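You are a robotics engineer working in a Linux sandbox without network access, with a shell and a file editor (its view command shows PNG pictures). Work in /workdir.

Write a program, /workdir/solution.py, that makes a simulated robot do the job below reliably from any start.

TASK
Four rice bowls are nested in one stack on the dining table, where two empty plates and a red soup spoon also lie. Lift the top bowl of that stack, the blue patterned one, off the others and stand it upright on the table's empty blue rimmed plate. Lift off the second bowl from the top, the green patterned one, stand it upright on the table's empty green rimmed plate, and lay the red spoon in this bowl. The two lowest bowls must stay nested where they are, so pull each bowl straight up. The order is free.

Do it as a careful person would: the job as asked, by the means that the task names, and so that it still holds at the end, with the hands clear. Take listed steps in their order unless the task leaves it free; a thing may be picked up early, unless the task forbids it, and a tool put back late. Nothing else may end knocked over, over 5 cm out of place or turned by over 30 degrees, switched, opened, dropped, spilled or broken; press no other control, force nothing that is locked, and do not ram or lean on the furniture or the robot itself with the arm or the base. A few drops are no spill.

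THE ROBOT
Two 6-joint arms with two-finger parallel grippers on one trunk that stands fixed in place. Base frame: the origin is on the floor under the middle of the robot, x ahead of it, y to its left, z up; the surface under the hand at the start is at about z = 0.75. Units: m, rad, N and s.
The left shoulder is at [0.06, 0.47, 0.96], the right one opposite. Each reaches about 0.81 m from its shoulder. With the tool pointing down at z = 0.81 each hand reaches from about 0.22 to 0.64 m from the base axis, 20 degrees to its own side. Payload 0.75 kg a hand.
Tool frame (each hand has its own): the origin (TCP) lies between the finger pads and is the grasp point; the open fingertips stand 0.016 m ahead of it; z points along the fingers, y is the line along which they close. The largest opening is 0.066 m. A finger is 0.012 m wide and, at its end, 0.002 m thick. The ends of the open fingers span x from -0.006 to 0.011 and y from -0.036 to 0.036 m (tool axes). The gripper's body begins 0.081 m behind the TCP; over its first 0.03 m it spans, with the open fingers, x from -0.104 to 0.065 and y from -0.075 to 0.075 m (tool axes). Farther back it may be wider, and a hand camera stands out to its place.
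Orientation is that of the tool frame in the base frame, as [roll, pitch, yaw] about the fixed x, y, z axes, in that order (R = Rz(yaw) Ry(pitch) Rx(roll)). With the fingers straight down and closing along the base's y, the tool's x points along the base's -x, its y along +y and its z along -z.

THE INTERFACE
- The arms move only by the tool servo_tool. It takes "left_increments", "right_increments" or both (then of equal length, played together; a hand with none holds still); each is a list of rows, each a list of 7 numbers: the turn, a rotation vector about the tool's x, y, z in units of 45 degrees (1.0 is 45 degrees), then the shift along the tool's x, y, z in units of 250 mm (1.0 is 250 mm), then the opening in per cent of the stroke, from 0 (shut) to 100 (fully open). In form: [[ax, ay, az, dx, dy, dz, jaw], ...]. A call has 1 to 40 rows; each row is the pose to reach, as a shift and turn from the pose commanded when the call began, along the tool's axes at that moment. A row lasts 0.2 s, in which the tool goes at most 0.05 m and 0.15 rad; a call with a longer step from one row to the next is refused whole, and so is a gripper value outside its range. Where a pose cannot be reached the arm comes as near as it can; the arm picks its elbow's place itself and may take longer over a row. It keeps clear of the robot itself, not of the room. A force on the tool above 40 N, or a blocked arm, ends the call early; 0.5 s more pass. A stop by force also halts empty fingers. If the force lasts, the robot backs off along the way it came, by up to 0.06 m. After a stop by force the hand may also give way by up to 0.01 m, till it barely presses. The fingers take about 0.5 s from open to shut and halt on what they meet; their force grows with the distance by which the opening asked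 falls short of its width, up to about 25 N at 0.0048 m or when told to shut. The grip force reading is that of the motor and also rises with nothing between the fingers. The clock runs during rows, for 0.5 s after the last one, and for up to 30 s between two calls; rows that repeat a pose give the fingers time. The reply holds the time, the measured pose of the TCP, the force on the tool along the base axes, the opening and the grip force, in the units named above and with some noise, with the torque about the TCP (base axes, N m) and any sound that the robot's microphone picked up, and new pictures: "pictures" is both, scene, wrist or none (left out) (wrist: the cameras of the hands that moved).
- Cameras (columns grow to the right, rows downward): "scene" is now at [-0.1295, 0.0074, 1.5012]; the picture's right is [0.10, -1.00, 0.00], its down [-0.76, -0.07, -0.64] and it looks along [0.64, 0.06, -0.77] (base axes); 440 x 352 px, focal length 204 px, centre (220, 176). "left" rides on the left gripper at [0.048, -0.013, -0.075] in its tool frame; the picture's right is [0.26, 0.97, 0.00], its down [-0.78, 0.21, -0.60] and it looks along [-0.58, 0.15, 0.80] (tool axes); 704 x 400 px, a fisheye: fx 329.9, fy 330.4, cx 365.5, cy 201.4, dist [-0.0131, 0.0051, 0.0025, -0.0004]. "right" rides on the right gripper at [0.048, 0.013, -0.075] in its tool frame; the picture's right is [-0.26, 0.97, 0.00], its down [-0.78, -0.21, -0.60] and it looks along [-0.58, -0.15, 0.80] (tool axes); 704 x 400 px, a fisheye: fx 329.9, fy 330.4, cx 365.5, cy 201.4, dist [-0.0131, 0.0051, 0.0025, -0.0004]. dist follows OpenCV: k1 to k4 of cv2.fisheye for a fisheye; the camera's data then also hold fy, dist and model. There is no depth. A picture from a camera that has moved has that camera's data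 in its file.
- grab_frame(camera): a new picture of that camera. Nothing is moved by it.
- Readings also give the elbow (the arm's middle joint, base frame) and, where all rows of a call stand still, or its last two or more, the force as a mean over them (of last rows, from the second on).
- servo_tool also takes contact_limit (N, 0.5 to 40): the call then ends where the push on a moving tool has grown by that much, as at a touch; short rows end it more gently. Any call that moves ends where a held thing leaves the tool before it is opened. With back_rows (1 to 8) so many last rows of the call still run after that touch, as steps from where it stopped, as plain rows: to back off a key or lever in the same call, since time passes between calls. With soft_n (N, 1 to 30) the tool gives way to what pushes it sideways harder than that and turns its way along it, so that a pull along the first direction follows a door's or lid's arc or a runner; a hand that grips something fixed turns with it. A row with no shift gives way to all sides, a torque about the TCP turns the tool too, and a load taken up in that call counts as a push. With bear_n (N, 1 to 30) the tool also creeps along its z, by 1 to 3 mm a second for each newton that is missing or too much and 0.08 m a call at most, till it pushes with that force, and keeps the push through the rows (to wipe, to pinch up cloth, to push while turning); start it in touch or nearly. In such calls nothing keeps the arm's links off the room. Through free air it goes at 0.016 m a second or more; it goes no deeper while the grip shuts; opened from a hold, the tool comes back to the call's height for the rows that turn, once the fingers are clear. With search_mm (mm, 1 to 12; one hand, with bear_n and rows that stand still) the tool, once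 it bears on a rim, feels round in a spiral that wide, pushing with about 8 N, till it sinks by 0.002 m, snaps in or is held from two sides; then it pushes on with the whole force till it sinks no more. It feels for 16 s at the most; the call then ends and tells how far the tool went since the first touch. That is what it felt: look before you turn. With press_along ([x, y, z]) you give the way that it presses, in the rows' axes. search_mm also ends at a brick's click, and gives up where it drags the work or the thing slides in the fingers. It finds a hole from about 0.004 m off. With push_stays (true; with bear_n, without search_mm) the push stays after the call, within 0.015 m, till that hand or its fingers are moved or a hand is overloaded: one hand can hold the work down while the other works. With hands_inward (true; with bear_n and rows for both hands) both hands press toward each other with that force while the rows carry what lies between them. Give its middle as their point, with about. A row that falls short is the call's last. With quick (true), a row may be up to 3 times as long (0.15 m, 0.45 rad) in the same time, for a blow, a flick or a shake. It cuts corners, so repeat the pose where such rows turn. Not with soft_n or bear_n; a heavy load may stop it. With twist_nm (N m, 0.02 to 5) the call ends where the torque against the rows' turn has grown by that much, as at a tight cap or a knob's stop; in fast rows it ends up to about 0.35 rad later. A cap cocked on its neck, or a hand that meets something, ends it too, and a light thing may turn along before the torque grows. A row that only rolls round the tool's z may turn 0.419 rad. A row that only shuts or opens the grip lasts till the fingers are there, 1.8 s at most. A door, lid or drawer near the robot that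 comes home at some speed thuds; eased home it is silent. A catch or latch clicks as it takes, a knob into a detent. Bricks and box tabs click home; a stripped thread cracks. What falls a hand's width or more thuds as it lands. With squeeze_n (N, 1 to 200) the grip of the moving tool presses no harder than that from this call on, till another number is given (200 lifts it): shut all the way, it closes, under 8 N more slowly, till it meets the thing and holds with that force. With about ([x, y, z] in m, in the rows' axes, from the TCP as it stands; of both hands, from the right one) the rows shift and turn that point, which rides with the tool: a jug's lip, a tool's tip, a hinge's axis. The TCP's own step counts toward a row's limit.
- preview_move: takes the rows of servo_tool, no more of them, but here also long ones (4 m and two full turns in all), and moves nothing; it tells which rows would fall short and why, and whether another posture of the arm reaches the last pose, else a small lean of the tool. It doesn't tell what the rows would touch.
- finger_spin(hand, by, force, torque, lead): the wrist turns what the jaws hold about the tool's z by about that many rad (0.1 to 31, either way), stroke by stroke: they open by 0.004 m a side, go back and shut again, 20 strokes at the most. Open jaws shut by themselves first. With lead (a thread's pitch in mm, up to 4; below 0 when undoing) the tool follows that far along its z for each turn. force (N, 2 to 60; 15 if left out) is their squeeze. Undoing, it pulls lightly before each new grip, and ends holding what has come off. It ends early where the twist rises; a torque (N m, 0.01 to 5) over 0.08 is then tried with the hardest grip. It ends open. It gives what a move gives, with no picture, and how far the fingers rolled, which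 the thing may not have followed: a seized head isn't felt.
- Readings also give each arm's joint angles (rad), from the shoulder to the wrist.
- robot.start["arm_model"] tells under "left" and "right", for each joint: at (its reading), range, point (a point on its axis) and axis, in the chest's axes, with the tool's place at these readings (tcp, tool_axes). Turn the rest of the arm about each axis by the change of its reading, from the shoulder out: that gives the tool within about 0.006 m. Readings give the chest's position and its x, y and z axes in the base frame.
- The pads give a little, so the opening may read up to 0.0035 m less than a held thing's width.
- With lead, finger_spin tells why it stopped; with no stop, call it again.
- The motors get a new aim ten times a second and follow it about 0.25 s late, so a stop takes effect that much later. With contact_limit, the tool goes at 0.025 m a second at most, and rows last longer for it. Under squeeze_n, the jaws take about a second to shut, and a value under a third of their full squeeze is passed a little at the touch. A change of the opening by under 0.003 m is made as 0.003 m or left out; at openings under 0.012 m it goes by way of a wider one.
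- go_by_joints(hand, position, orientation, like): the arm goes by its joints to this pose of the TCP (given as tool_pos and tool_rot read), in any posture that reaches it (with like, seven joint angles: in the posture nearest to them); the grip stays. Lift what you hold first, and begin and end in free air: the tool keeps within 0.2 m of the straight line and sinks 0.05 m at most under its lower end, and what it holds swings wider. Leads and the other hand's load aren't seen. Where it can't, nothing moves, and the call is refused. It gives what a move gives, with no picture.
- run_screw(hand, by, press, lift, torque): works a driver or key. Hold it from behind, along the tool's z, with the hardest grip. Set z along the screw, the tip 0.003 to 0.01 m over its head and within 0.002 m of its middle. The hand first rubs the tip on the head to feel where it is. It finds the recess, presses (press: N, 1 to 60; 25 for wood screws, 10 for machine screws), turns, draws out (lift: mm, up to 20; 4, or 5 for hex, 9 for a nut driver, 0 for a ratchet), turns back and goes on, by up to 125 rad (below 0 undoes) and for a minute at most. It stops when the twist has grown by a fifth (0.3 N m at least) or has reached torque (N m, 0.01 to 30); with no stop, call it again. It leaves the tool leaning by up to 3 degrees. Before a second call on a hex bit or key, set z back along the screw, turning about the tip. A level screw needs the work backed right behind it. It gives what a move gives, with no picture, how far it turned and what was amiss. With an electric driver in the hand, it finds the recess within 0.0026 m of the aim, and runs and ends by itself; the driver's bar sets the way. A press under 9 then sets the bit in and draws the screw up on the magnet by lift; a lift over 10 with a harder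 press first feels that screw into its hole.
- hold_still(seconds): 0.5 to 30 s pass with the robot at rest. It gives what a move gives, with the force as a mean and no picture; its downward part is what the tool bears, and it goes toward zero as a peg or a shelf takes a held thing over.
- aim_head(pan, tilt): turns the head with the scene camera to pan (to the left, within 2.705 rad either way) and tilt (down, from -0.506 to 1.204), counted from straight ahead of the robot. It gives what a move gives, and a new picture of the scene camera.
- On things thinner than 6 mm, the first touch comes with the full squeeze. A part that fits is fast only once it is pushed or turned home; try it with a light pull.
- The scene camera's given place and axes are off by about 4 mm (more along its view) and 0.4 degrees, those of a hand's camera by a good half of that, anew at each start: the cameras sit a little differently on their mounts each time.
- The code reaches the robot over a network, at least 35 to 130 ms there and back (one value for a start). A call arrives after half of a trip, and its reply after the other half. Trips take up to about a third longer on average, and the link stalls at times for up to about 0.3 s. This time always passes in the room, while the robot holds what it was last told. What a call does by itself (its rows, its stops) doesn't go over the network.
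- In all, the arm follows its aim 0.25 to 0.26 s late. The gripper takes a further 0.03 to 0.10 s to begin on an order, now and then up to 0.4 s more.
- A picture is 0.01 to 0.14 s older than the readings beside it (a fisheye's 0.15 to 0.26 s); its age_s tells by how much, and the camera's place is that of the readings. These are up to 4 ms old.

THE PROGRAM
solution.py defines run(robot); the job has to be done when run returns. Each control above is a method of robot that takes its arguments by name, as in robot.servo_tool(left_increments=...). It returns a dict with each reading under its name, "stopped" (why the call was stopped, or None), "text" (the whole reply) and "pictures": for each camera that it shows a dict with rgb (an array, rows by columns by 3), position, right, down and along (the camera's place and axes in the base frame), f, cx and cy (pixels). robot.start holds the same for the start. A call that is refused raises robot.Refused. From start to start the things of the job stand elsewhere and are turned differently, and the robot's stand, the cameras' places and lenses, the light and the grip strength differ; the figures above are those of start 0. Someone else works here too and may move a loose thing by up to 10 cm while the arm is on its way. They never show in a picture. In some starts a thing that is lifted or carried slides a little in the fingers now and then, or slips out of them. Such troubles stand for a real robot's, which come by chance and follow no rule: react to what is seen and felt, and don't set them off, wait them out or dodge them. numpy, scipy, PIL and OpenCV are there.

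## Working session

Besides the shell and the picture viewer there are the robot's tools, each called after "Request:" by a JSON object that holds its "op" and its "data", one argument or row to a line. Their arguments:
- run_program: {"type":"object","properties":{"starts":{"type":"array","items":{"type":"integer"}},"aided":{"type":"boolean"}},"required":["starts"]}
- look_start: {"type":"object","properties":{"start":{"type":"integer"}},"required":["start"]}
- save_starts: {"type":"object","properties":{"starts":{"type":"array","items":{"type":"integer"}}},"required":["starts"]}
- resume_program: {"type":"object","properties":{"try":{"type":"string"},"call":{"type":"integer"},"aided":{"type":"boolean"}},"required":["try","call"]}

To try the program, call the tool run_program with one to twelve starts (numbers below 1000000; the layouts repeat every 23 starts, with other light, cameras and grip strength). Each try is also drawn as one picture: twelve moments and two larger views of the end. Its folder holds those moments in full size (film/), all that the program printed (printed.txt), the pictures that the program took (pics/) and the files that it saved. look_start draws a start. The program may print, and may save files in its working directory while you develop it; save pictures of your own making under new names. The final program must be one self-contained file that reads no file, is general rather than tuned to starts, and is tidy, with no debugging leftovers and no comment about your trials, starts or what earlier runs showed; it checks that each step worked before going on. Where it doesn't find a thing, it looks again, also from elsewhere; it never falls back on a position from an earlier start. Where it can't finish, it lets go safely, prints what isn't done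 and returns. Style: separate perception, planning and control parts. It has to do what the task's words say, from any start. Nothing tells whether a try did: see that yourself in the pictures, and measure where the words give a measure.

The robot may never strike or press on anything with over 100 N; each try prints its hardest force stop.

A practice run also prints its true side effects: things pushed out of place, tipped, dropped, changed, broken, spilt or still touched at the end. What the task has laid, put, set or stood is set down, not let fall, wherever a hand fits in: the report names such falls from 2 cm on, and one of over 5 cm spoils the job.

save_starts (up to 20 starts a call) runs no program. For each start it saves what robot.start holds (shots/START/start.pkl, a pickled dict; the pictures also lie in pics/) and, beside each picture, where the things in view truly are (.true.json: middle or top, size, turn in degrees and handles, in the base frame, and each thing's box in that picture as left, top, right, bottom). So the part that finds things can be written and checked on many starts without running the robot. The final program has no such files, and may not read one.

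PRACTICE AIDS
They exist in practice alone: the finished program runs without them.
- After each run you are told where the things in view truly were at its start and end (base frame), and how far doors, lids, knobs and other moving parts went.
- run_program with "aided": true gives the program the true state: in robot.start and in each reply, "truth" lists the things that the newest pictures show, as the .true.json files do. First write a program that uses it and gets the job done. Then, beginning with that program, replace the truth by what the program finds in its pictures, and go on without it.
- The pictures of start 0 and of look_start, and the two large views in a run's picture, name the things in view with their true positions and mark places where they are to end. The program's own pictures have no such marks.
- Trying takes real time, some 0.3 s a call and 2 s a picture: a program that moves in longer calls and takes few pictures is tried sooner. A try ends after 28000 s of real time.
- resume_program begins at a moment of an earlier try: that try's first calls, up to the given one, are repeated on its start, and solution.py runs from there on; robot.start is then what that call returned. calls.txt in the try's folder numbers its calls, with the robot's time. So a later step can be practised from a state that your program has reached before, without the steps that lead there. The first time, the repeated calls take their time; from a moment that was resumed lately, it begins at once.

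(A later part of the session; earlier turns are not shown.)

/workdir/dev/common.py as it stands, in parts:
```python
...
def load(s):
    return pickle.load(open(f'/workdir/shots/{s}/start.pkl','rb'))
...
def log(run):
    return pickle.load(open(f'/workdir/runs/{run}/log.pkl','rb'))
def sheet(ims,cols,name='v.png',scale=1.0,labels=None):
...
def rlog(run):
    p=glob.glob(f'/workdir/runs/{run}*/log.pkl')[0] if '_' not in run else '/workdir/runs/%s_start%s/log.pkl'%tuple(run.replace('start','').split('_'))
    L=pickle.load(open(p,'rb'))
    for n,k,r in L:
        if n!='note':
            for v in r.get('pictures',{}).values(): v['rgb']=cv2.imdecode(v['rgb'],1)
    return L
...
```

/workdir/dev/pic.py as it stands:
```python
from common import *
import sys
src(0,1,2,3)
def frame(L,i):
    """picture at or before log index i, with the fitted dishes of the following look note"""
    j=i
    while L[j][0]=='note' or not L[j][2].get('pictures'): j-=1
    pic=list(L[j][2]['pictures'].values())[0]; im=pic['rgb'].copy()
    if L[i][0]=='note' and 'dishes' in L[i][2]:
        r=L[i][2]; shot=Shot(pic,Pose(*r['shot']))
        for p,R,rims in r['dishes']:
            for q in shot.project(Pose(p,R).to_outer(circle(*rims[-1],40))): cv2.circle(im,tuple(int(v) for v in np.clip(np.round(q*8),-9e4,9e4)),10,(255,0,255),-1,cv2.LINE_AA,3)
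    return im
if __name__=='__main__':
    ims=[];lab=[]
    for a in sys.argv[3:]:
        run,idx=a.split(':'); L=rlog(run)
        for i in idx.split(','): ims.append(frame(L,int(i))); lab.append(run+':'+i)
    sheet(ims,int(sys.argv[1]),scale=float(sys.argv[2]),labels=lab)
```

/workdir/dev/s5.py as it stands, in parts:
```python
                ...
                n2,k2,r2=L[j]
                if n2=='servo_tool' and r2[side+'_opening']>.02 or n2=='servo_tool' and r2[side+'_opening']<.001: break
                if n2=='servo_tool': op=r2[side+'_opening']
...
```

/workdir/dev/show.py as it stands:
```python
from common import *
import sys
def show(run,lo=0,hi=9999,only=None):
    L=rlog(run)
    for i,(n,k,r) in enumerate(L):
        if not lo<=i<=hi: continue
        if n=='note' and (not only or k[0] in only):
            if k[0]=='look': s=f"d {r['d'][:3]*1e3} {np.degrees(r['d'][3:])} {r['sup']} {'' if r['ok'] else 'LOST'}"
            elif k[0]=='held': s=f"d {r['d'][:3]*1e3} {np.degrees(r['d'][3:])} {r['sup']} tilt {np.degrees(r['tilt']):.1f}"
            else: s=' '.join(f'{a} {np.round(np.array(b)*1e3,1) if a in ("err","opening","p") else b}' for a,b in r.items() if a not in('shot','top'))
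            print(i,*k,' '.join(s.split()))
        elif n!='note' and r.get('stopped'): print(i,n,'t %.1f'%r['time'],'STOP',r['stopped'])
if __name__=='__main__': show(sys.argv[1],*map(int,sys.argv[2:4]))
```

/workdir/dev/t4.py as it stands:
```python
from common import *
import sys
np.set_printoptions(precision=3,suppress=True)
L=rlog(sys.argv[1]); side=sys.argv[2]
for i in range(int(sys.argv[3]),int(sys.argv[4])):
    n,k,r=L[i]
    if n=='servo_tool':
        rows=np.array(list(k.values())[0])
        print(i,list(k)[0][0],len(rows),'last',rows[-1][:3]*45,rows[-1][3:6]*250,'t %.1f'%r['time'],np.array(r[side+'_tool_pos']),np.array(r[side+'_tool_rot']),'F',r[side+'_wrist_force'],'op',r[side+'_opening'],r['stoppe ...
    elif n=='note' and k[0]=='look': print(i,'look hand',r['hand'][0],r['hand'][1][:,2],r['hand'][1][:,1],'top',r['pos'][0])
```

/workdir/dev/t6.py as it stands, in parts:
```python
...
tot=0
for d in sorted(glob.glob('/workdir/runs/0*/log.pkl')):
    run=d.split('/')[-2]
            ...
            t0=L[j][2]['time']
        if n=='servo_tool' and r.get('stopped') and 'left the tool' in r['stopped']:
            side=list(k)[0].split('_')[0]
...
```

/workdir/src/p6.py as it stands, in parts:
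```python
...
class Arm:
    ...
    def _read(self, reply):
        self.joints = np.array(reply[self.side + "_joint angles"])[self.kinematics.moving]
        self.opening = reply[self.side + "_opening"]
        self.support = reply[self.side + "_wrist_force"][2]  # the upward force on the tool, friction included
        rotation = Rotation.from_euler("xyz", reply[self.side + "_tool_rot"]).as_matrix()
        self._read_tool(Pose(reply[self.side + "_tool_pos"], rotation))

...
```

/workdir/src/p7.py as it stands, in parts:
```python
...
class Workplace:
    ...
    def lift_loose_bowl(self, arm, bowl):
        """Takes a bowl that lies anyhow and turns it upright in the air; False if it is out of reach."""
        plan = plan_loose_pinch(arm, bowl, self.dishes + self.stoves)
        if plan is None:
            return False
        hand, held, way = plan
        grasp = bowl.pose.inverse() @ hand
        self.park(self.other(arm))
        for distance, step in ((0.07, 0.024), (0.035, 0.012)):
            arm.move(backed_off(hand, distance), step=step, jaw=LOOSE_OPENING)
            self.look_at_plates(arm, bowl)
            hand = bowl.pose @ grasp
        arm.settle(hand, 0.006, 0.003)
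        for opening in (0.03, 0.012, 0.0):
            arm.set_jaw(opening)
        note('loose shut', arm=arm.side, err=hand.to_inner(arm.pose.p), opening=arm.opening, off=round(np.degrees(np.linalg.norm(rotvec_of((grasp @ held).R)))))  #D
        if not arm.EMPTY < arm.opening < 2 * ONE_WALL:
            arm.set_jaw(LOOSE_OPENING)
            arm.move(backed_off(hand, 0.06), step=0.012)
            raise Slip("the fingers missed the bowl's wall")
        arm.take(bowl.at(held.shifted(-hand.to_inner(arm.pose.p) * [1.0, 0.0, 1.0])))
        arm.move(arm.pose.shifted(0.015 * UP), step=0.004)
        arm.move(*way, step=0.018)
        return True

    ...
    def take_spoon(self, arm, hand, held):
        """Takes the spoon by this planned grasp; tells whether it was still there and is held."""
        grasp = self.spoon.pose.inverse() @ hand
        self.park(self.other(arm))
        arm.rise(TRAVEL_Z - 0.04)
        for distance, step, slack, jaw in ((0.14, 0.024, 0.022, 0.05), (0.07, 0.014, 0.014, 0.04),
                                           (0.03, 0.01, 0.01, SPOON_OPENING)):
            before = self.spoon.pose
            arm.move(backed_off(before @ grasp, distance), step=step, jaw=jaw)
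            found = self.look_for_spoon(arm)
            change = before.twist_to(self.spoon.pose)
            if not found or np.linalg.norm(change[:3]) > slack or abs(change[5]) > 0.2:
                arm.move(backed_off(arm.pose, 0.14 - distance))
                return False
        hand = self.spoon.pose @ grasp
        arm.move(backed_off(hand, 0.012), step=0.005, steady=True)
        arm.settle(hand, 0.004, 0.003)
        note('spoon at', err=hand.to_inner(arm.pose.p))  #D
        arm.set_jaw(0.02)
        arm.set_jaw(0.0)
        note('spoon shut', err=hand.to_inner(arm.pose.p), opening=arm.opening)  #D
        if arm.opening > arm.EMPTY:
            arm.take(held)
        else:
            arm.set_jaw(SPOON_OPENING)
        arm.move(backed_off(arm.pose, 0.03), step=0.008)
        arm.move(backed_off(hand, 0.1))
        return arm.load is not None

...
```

```bash
cd /workdir/dev; python3 show.py 039_67 202 265 | cut -c1-170 | head -24; python3 t4.py 039_67 left 202 265 | grep -v look | cut -c1-200 | sed -n '1,7p;20,30p'; python3 pic.py 2 0.9 039_67:204,207,211,213
```

```text
205 in hand True q (array([ 1.4, -0. , 0. ]), 330, array([ 0.1, -0. , 0. ]), -1156)
208 in hand False q (array([-0.1, -0. , 0. ]), 655, array([-0.1, -0. , 0. ]), 477)
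212 in hand False q (array([-0.1, -0. , 0. ]), 931, array([0., 0., 0.]), 919)
213 look left d [ 2.1 -4.9 0.1] [-0.6 -0.6 0.7] [(4, 33), (75, 75), (0, 0), (115, 140)]
214 search 
217 in hand False q (array([-0.1, -0. , 0. ]), 936, array([0., 0., 0.]), 895)
218 look left d [-0.2 -1.1 0.5] [-0.1 -0.1 0. ] [(1, 3), (67, 67), (0, 0), (90, 126)]
222 in hand False q (array([-0.1, -0. , 0. ]), 880, array([0., 0., 0.]), 804)
223 look left d [-0. 1.9 -1.4] [ 0.2 0.2 -0.3] [(2, 32), (73, 73), (0, 0), (106, 142)]
224 search 
227 in hand False q (array([-0.1, -0. , 0. ]), 974, array([-0.1, -0. , 0. ]), 918)
228 look left d [0.5 0.6 0.9] [-0.1 -0.1 -0. ] [(7, 7), (68, 68), (0, 0), (114, 127)]
232 in hand False q (array([-0.1, -0. , 0. ]), 846, array([0., 0., 0.]), 770)
233 look left d [-0.8 0.9 -0.4] [ 0.1 0.2 -0.3] [(3, 33), (74, 74), (0, 0), (90, 123)]
234 search 
237 in hand False q (array([-0.1, -0. , 0. ]), 975, array([0., 0., 0.]), 913)
238 look left d [0.6 0.6 0.9] [-0.1 -0.1 -0. ] [(8, 9), (70, 70), (0, 0), (112, 126)]
242 in hand False q (array([-0.1, -0. , 0. ]), 838, array([0., 0., 0.]), 799)
243 look left d [ 0.3 0.9 -0.1] [ 0.1 -0. -0.1] [(3, 30), (71, 71), (0, 0), (92, 127)]
244 search 
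247 in hand False q (array([-0.1, -0. , 0. ]), 1031, array([0., 0., 0.]), 1003)
248 look left d [-0.1 -0.1 0.5] [-0. -0. -0.] [(0, 0), (68, 68), (0, 0), (114, 125)]
252 in hand False q (array([-0.1, -0. , 0. ]), 986, array([0., 0., 0.]), 961)
253 look left d [ 0.4 0.7 -0.6] [ 0. 0. -0.] [(6, 31), (75, 75), (0, 0), (114, 140)]
202 l 5 last [-0.757 -0.096  0.078] [ -1.494   1.966 -46.629] t 208.4 [0.58  0.203 0.779] [3.07  0.19  1.264] F [23.5, -11.2, -8.2] op 0.0108 None []
203 l 5 last [-2.17  -0.224 -0.274] [ -4.403  10.388 -88.409] t 210.1 [0.585 0.214 0.863] [3.047 0.194 1.271] F [-1.2, -0.1, -7.5] op 0.011 None []
206 l 4 last [ 0.03 -0.03  0.17] [ -9.83   -1.205 -58.694] t 211.8 [0.577 0.219 0.924] [3.047 0.196 1.271] F [-1.3, -0.9, -7.6] op 0.011 None []
209 l 2 last [-0.006  0.006 -0.031] [-0.604 -0.24  -7.066] t 213.3 [0.576 0.22  0.93 ] [3.047 0.196 1.271] F [-1.1, -1.0, -8.1] op 0.011 None []
210 l 13 last [ 16.926 -43.166  33.699] [-194.022  -99.518   34.67 ] t 216.5 [0.433 0.058 0.943] [2.876 0.843 0.45 ] F [-22.5, 14.0, -1.8] op 0.011 None []
215 l 3 last [-0.67   0.418  0.356] [-40.461  -6.824 -34.203] t 218.1 [0.423 0.069 0.977] [2.883 0.846 0.452] F [22.4, -15.3, -0.7] op 0.011 None []
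220 l 3 last [ 1.22  -1.205 -0.331] [43.417  1.384 27.526] t 220.8 [0.432 0.067 0.945] [2.882 0.857 0.433] F [-22.3, 12.3, -0.8] op 0.011 None []
```

View /workdir/dev/v.png

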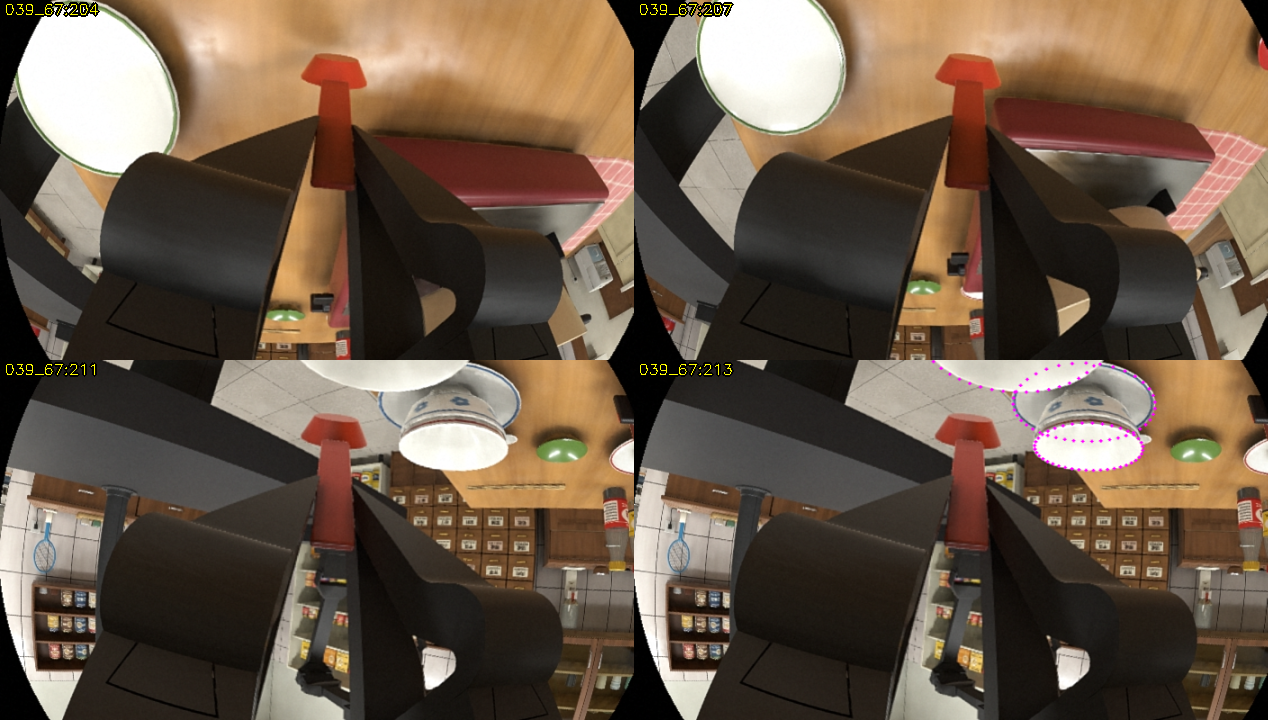

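```bash
cd /workdir; sed -n 140,375p src/p3.py
```

```text
        for reach in reaches:
            shot.camera = camera_at(x[:6])
            placed = [thing.at(pose) for thing, pose in zip(things, poses(x))]
            matches, expected = [], []
            for thing in placed:
                others = [other for other in placed if other is not thing] + list(screens)
                local, pixels, normals = thing.outline(shot, others)
                edges, found = falling_edges(thing.contrast(shot), shot.hidden, pixels, normals, reach, 4.0)
                matches.append((local[found], edges[found], normals[found]))
                expected.append(len(local))
            x, covariance = robust_fit(lambda x: np.concatenate(gaps(x)), x, sigma,
                                       max(0.6, reach / 5), noise=1.5, rounds=3)
        tolerance, self.share, self.least = (0.7, 0.7, 60) if shot.lens.dist is None else (1.4, 0.5, 22)
        self.camera_error, self.camera_doubt = x[:6], covariance[:6, :6]
        self.pose = dict(zip(things, poses(x)))
        self.expected = dict(zip(things, expected))
        self.support = {thing: int(np.sum(np.abs(gap) < tolerance)) for thing, gap in zip(things, gaps(x))}
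        self.gaps = gaps(x); self.matches = matches  #D

    def shows(self, dish):
        return self.support[dish] >= max(self.least, self.share * self.expected[dish])

    def shows_well(self, dish):
        return self.support[dish] >= max(self.least, 40, 0.7 * self.expected[dish])

    def misses(self, dish):
        """Whether the dish should have been seen and was not."""
        return self.expected[dish] >= 1.3 * self.least and not self.shows(dish)

    def allows(self, dish):
        """Whether the little that could be seen of the dish, if anything, is there."""
        return self.support[dish] >= self.share * self.expected[dish] - 5

    def vouches(self, dish):
        """Whether the dish is seen, or is hidden against its own plate, which is seen."""
        return self.shows(dish) or (not self.misses(dish) and dish.under is not None and self.shows(dish.under))


def table_grid(cell, border, z):
    """Points at the height z over the work area and a border round it."""
    xs, ys = (np.arange(low - border, high + border, cell) for low, high in WORK_AREA)
    return np.stack([*np.meshgrid(xs, ys, indexing="ij"), np.full((len(xs), len(ys)), z)], axis=-1)


def find_rings(shot, radius, z, count):
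    """Middles of the likeliest pale discs of this radius on the level plane at z."""
    cell = 0.003
    grid = table_grid(cell, radius, z)
    pixels = shot.project(grid)
    pale = cv2.GaussianBlur(sample(shot.paleness, pixels), (0, 0), 1.2)
    slope = np.stack(np.gradient(pale), axis=-1)
    slope *= (shot.sees(pixels) / (np.linalg.norm(slope, axis=-1) + 4.0))[..., None]
    half = int(radius / cell) + 5
    offsets = np.stack(np.mgrid[-half:half + 1, -half:half + 1], axis=-1) * cell
    ring = np.exp(-0.5 * ((np.linalg.norm(offsets, axis=-1) - radius) / 0.003) ** 2)
    inward = -unit(offsets) * (ring / ring.sum())[..., None]
    score = sum(cv2.filter2D(slope[..., i].astype(float), -1, inward[..., i],
                             borderType=cv2.BORDER_CONSTANT) for i in range(2))
    peaks = (score == cv2.dilate(score, np.ones((13, 13)))) & (score > 0.08)
    for axis, (low, high) in enumerate(WORK_AREA):
        peaks &= (grid[..., axis] > low) & (grid[..., axis] < high)
    return list(grid[peaks][np.argsort(-score[peaks])[:count], :2])


def could_stand(dish, xy, places):
    """Whether someone can have shifted the dish here, when the dishes are at these places."""
    if dish.under is not None:
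        return level_distance(xy, places[dish.under].p) < 0.05
    others = [pose for other, pose in places.items() if other is not dish and other.under is None]
    return level_distance(xy, dish.top) < 0.125 and all(level_distance(xy, pose.p) > 0.1 for pose in others)


def follow_dishes(shot, dishes, camera_at, reaches, screens=()):
    """Moves the dishes to where the picture shows them, also those that someone has shifted.

    A dish that is seen at a shallow angle is easily mistaken for another, and is left where it was.
    """
    seen, guesses = Sighting(shot, dishes, camera_at, reaches, screens=screens), {}
    below = [dish for dish in dishes if unit(shot.camera.p - dish.top)[2] > 0.55]
    for dish in below:
        for xy in find_rings(shot, dish.radius, dish.top[2], 4) if seen.misses(dish) else []:
            if could_stand(dish, xy, seen.pose):
                tried = {**guesses, dish: xy - dish.top[:2]}
                other = Sighting(shot, dishes, camera_at, reaches, tried, screens)
                if other.shows_well(dish) and sum(other.support.values()) > sum(seen.support.values()):
                    seen, guesses = other, tried
                    break
    for dish in below:
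        if seen.vouches(dish) and not seen.shows(dish):
            dish.pose = dish.pose.shifted(seen.pose[dish.under].p - dish.under.pose.p)
    for dish in filter(seen.shows, below):
        dish.pose = seen.pose[dish]
    return seen


def find_dishes(shot, model, known=()):
    """All dishes like this model that the scene camera shows beside the known ones, clearest first."""
    found = []
    for xy in find_rings(shot, model.radius, model.top[2], 8):
        dish = model.at(Pose([xy[0], xy[1], model.pose.p[2]]))
        seen = Sighting(shot, [dish], lambda _: shot.camera, SCENE_REACHES, screens=known)
        if seen.shows(dish):
            found.append((seen.support[dish], dish.at(seen.pose[dish])))
    distinct = []
    for _, dish in sorted(found, key=lambda entry: -entry[0]):
        if all(level_distance(dish.top, other.top) > model.radius for other in distinct):
            distinct.append(dish)
    return distinct


def colour_name(tint):
    """Name of a colour that is given relative to the white china beside it."""
    red, green, blue = tint
    if tint.max() - tint.min() < 0.04:
        return None
    if red >= max(green, blue):
        return "brown" if green - blue > 0.2 * (red - blue) else "red"
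    return "blue" if blue > green else "green"


def plate_colour(shot, plate, others):
    """Colour of the thin band inside a plate's edge, if it is blue or green."""
    radii = np.arange(0.066, 0.0785, 0.0005)
    points = np.stack([plate.pose.to_outer(circle(r, PLATE_HEIGHT - 0.001)) for r in radii], axis=1)
    pixels = shot.project(points)
    free = shot.sees(pixels).all(axis=1)
    for other in others:
        free &= ~other.covers(shot.camera.p, points[:, -1], 0.012)
    if free.sum() < 20:
        return None
    colours = shot.colours(pixels[free])
    band = colours[np.arange(len(colours)), colours[..., 0].argmin(axis=1)]
    tint = np.median(band / np.maximum(colours[:, :4].mean(axis=1), 1.0), axis=0)
    name = colour_name(tint)
    return name if name in ("blue", "green") else None


def band_colours(shot, stack):
    """Colours of the bands under the rims of a stack that is seen from the side, top one first."""
    step, slack = 0.0005, 0.008
    count = len(stack.rims)
    depths = np.arange(BAND_DEPTH - slack, BAND_DEPTH + (count - 1) * BOWL_PITCH + slack + step, step)
    facing = bearing(shot.camera.p - stack.top)
    wall = np.array([heading(facing + angle) for angle in np.linspace(-0.3, 0.3, 21)]) * 0.056
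    profile = np.median(shot.colours(shot.project(stack.top + wall - depths[:, None, None] * UP)), axis=1)
    white = np.percentile(profile[int(slack / step):-int(slack / step)], 60, axis=0)
    tints = gaussian_filter1d(profile / np.maximum(white, 1.0), 1.0, axis=0)
    strength = np.ptp(tints, axis=1)
    strength -= gaussian_filter1d(strength, 0.003 / step)
    comb = np.round(np.arange(count) * BOWL_PITCH / step).astype(int)
    first = max(range(len(depths) - comb[-1]), key=lambda i: strength[i + comb].min())
    return [colour_name(tint) for tint in tints[first + comb]]


# ======================================================================================
# Perception: a bowl that has fallen
# ======================================================================================

# A bowl at any tilt shows an edge all along its rim, and plain china just inside it.
RIM, MOUTH = circle(BOWL_RADIUS, 0.0, 48), circle(0.8 * BOWL_RADIUS, 0.0, 48)


def rim_signs(shot, plates, blur):
    """Two images: nearness to an edge of china, the plates' aside, and how unlike plain china a pixel is."""
    china = (shot.rgb[..., 2] > 0.72 * shot.rgb[..., 0]).astype(np.uint8)
    china = cv2.dilate(cv2.morphologyEx(china, cv2.MORPH_OPEN, np.ones((5, 5))), np.ones((5, 5))) > 0
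    light = cv2.GaussianBlur(shot.rgb[..., 2], (0, 0), 1.2)
    edges = (cv2.Canny(light, 12, 28, L2gradient=True) > 0) & china & (shot.hidden == 0)
    rows, columns = np.nonzero(edges)
    points = shot.on_plane(np.column_stack([columns, rows]), TABLE_Z + PLATE_HEIGHT)
    for plate in plates:
        band = np.abs(np.linalg.norm(points - plate.top, axis=1) - PLATE_RADIUS + 0.003) < 0.007
        edges[rows[band], columns[band]] = False
    distance = cv2.distanceTransform((~edges).astype(np.uint8), cv2.DIST_L2, 3)
    nearness = np.exp(-0.5 * (distance / blur) ** 2)
    return nearness, np.maximum(nearness, ~china & (shot.hidden == 0))


class RimEvidence:
    """What several pictures together tell of where a bowl's rim may be."""

    def __init__(self, shots, plates, blur):
        self.shots = shots
        self.edges, self.flaws = zip(*(rim_signs(shot, plates, blur) for shot in shots))

    def _mean(self, images, points):
        return np.mean([sample(image, shot.project(points)) for shot, image in zip(self.shots, images)], axis=0)

    def score(self, rim):
        return np.mean(self._mean(self.edges, rim.to_outer(RIM)) - self._mean(self.flaws, rim.to_outer(MOUTH)))

    def candidates(self, near, count):
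        """The best poses of a rim on a grid of places round this one, and of tilts."""
        cell, pad, half = 0.004, 15, np.array([36, 44, 8])
        middle = np.array([near[0], near[1], TABLE_Z + BOWL_HEIGHT + 0.03])
        steps = np.meshgrid(*(np.arange(-n - pad, n + pad + 1) for n in half), indexing="ij")
        grid = middle + cell * np.stack(steps, axis=-1)
        votes = [(100 * self._mean(images, grid)).astype(np.int16) for images in (self.edges, self.flaws)]
        leans = np.arange(-8, 9) * 0.13
        tilts = [turn([a, b, 0.0]) for a in leans for b in leans if np.hypot(a, b) < 1.05]
        scores = np.zeros((len(tilts), *(2 * half + 1)), np.int16)
        for score, R in zip(scores, tilts):
            for ring, vote in ((RIM, votes[0]), (MOUTH, -votes[1])):
                for corner in np.round(ring @ R.T / cell).astype(int) + pad:
                    score += vote[tuple(map(slice, corner, corner + score.shape))]
        best, tilt = scores.max(axis=0), scores.argmax(axis=0)
        peaks = np.argwhere(best == maximum_filter(best, (5, 5, 3)))
        peaks = peaks[np.argsort(-best[tuple(peaks.T)])[:count]]
        return [Pose(middle + cell * (peak - half), tilts[tilt[tuple(peak)]]) for peak in peaks]

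    def refined(self, rim):
        def moved(x):
            return rim.nudged(np.append(x, 0.0) * [0.003, 0.003, 0.003, 0.05, 0.05, 0.0])

        return moved(minimize(lambda x: -self.score(moved(x)), np.zeros(5), options={"eps": 0.03, "maxiter": 12}).x)


def find_fallen_bowl(shots, near, dishes):
    """The bowl, upright or not, that these pictures show besides the known dishes, or None."""
    plates = [dish for dish in dishes if not dish.body]
    coarse, fine = RimEvidence(shots, plates, 3.0), RimEvidence(shots, plates, 1.8)
    rims = [fine.refined(coarse.refined(rim)) for rim in coarse.candidates(near, 10)]
    note('rims', near=near, rims=[(fine.score(rim), rim.p, rim.R) for rim in rims], dishes=[(d.pose.p, d.pose.R, d.rims) for d in dishes])  #D
    for rim in sorted(rims, key=fine.score, reverse=True):
        bowl = Dish.bowls((0, 0)).at(rim @ Pose(-BOWL_HEIGHT * UP))
        under = [dish.top[2] for dish in dishes if dish.body and level_distance(dish.top, bowl.top) < 0.06]
        lowest = max(under) + 0.6 * BOWL_PITCH if under else TABLE_Z + BOWL_HEIGHT - 0.006
        if fine.score(rim) > 0.24 and bowl.top[2] > lowest and bowl.tilt < 1.1:
            return bowl
    return None


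def nested_in(bowl, dishes):
    """The bowls on whose axis this one stands, or None."""
    return next((dish for dish in dishes
                 if dish.body and bowl.tilt < 0.2 and level_distance(bowl.top, dish.top) < 0.018), None)
```

```bash
cd /workdir/dev; cat > t7.py <<'E'
from common import *
import sys,os
np.set_printoptions(precision=3,suppress=True)
tot=0;rows=[]
for d in sorted(glob.glob('/workdir/runs/0*/log.pkl')):
    run=d.split('/')[-2].replace('start','')
    if int(run[:3])<20: continue
    try: L=pickle.load(open(d,'rb'))
    except Exception: continue
    last=None; sets=0
    for i,(n,k,r) in enumerate(L):
        if n=='note' and k[0]=='rests': sets+=1
        if n=='note' and k[0] in('shut','loose shut','spoon shut'):
            last=k[0]; j=i
            while L[j][0]=='note': j-=1
            g=L[j][2]
        if n=='note' and k[0]=='carry': tot+=1
        if n=='servo_tool' and r.get('stopped') and 'left the tool' in r['stopped'] and last!='spoon shut':
            side=list(k)[0].split('_')[0]
            dp=np.array(r[side+'_tool_pos'])-g[side+'_tool_pos']
            out='LOST'
            for n2,k2,r2 in L[i:]:
                if n2=='note' and k2[0]=='fallen':
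                    out='tilt %2d %s at %s'%(r2['tilt'],'nested' if r2['nested'] else '',np.round((r2['p']-g[side+'_tool_pos'])*1e3).astype(int)); break
            rows.append((last,sets,np.hypot(*dp[:2]),'%-7s %s mv%d %s row %s/%d d %3.0f dz %3.0f  %s'%(run,last[:5],sets,side[0],r['stopped'].split()[3],len(list(k.values())[0]),np.hypot(*dp[:2])*1e3,dp[2]*1e3,out)))
for r in sorted(rows): print(r[3])
print(tot,len(rows))
E
python3 t7.py
```

```text
030_23  loose mv2 l row 5/21 d   6 dz  34  tilt 53  at [ 14   1 -42]
030_23  loose mv2 l row 4/21 d   7 dz  33  tilt 56  at [ 23 -38 -48]
039_65  loose mv3 r row 8/12 d  63 dz  28  LOST
038_38  shut mv0 r row 4/17 d   2 dz  74  tilt  1 nested at [15 42 -8]
036_59  shut mv0 r row 5/17 d   2 dz  81  tilt  1 nested at [23 50 -4]
024_9   shut mv0 r row 4/17 d   2 dz  65  LOST
034_18  shut mv0 r row 7/7 d   2 dz  21  tilt  8 nested at [15 50 -7]
027_33  shut mv0 r row 4/16 d   3 dz  72  LOST
027_30  shut mv0 r row 5/13 d   4 dz  70  LOST
030_29  shut mv0 r row 6/16 d  39 dz  66  tilt 51  at [19 63  5]
038_58  shut mv0 r row 10/17 d 102 dz  59  tilt 52  at [  83 -131  -43]
033_18  shut mv0 r row 12/17 d 117 dz  48  tilt  3  at [  -3 -107  -33]
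022_5   shut mv0 r row 4/5 d 160 dz 130  LOST
031_29  shut mv0 r row 7/7 d 174 dz 132  tilt  1  at [  43 -137  -33]
037_47  shut mv1 r row 4/13 d   2 dz  78  tilt  1 nested at [17 61 -1]
037_47  shut mv1 r row 4/13 d   2 dz  76  tilt  1 nested at [14 58  1]
038_39  shut mv1 r row 5/13 d   2 dz  78  tilt  2 nested at [11 45 -4]
039_74  shut mv1 r row 4/13 d   3 dz  74  tilt  3 nested at [ 18  57 -11]
038_38  shut mv1 r row 6/13 d   4 dz  82  tilt 49  at [19 50 -5]
030_29  shut mv1 r row 7/13 d  50 dz  81  LOST
034_18  shut mv1 r row 10/13 d 102 dz  73  LOST
039_70  shut mv1 r row 11/14 d 116 dz  73  LOST
033_18  shut mv1 r row 5/7 d 157 dz  24  tilt  1 nested at [  14 -100   -9]
035_66  shut mv1 r row 7/7 d 161 dz   7  tilt  2 nested at [ 23 -99  -8]
039_67  shut mv1 r row 14/14 d 165 dz  69  tilt  1 nested at [  19 -114  -14]
033_12  shut mv2 l row 4/16 d   1 dz  76  tilt  1 nested at [  4 -37 -11]
031_29  shut mv2 l row 6/7 d   2 dz  18  tilt  1 nested at [ 21 -48  -6]
032_20  shut mv2 l row 4/15 d   7 dz  71  tilt  8 nested at [ 19 -30  -8]
039_67  shut mv2 l row 6/16 d  28 dz  74  tilt 50  at [ 16 -58   9]
039_42  shut mv2 l row 8/16 d  61 dz  77  tilt  8  at [-20  32  -7]
035_55  shut mv3 r row 4/14 d   2 dz  72  tilt  0 nested at [23 40 -6]
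035_55  shut mv3 r row 5/14 d   9 dz  80  tilt  0 nested at [22 40 -6]
038_44  shut mv3 r row 5/14 d  18 dz  75  tilt 32  at [18 58  8]
039_65  shut mv3 r row 12/14 d 141 dz  66  tilt 47  at [-32 126  -1]
035_55  shut mv3 r row 14/15 d 167 dz  68  LOST
335 35
```

```bash
cd /workdir; cat dev/x/e12.py; cat dev/rec.py; python3 -m pip list 2>/dev/null | head -30; grep -h "red blessing\|brown blessing" /dev/null; ls runs/039_start70 runs/039_start70/film
```

```text
_lay = Workplace.lay_spoon
def lay_spoon(self, arm, bowl):
    if not self.drops: return _lay(self, arm, bowl)
    kind = self.drops.pop(); rng = self.rng; held = arm.load; now = arm.pose @ held.pose; st = self.stoves[0]
    for _ in range(3000):
        if kind == 'knob': p = st.pose.to_outer([rng.uniform(-0.06, -0.04), rng.uniform(-0.15, 0.06), 0.0]); h = 0.004; roll = 0.0
        else: p = st.pose.to_outer([rng.uniform(-0.12, -0.06), rng.uniform(-0.15, 0.25), 0.0]); h = rng.uniform(0.01, 0.05); roll = rng.choice([-1, 1]) * rng.uniform(0.5, 1.1)
        pose = Pose(p + h * UP, turn((bearing(now.R[:, 0]) + rng.uniform(-0.7, 0.7)) * UP) @ turn([roll, 0, 0]))
        hand = pose @ held.pose.inverse()
        P = pose.to_outer(held.contour()); P[:, 2] = 0.76
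        body = np.vstack([backed_off(hand, b).to_outer(hand_points(0.026)) for b in (0, 0.03, 0.06)])
        if (min(np.hypot(*(P - d.top)[:, :2].T).min() - d.radius for d in self.dishes) > 0.012 and clearance(P, self.stoves) > 0.008
                and clearance(body, self.dishes + self.stoves) > 0.006 and body[:, 2].min() > TABLE_Z + 0.002 and not overreach(arm, hand) and arm.reaches(hand)
                and arm.trace([backed_off(hand, 0.1).shifted(0.03 * UP), hand]) is not None): break
    else:
        print('no drop place'); return lay_spoon(self, arm, bowl)
    arm.rise(0.9); arm.move(backed_off(hand, 0.1).shifted(0.03 * UP)); arm.move(backed_off(hand, 0.05)); arm.move(hand, step=0.008)
    note('drop', kind=kind, p=p, roll=round(roll, 2))
    arm.release(0.026); arm.move(backed_off(hand, 0.08), step=0.012)
    raise Slip('test')
Workplace.lay_spoon = lay_spoon
def do(self):
    place = self.place; place.prepare(); self.read_plates(self.find_dishes())
    place.rng = np.random.default_rng(int(1e4 * abs(place.robot.start["left_tool_pos"][0])))
    self.serve("blue", self.stack)
    place.move_bowl(place.right, self.stack, self.bowls["blue"])
    self.stack.handled_at = PINCH_BEARING + 0.15
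    place.drops = ['high', 'knob', 'high', 'knob']
    self.try_spoon(self.stack, place.right)
    self.to_do.discard('green')
Job.do = do


# ---- development recorder (not part of the final program) ----
import pickle as _pickle, traceback as _tb
_LOG = []
def note(*a, **k):
    _LOG.append(('note', a, k))
class _Rec:
    def __init__(s, robot):
        s._r = robot; s.start = robot.start; s.Refused = robot.Refused; _LOG.append(('start', {}, s._pack(robot.start)))
    def _pack(s, r):
        r = dict(r); r['pictures'] = {k: {**v, 'rgb': cv2.imencode('.png', np.asarray(v['rgb']))[1]} for k, v in (r.get('pictures') or {}).items()}
        return r
    def __getattr__(s, name):
        def call(**k):
            try: r = getattr(s._r, name)(**k)
            except s.Refused as e:
                _LOG.append((name, k, {'refused': str(e)})); raise
            _LOG.append((name, k, s._pack(r))); return r
        return call
_run = run
def run(robot):
    try: _run(_Rec(robot))
    except Exception: print(_tb.format_exc()[-900:])
    finally: _pickle.dump(_LOG, open('log.pkl', 'wb'))
runs/039_start70:
calls.txt
film
film.png
log.pkl
pics
printed.txt
solution.py

runs/039_start70/film:
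00_0s.png
01_14s.png
02_28s.png
03_45s.png
04_62s.png
05_83s.png
06_98s.png
07_118s.png
08_144s.png
09_174s.png
10_196s.png
11_224s.png
```

```bash
cd /workdir/dev; python3 - <<'E'
from common import *
ims=[];lab=[]
for run,after in (('030_29',None),('034_18',None),('035_55',None),('039_42',156),('039_70',74)):
    L=rlog(run)
    idx=[i for i,(n,k,r) in enumerate(L) if n=='servo_tool' and r.get('stopped') and 'left the tool' in r['stopped']]
    i0=after or idx[-1]
    g=[i for i in range(i0,len(L)) if L[i][0]=='grab_frame'][:6]
    for i in (g[1],g[4]):
        ims.append(list(L[i][2]['pictures'].values())[0]['rgb'][:330,120:600]); lab.append(f'{run}:{i}')
sheet(ims,4,scale=.66,labels=lab)
E
```

```text
Traceback (most recent call last):
  File "<stdin>", line 8, in <module>
IndexError: list index out of range
```

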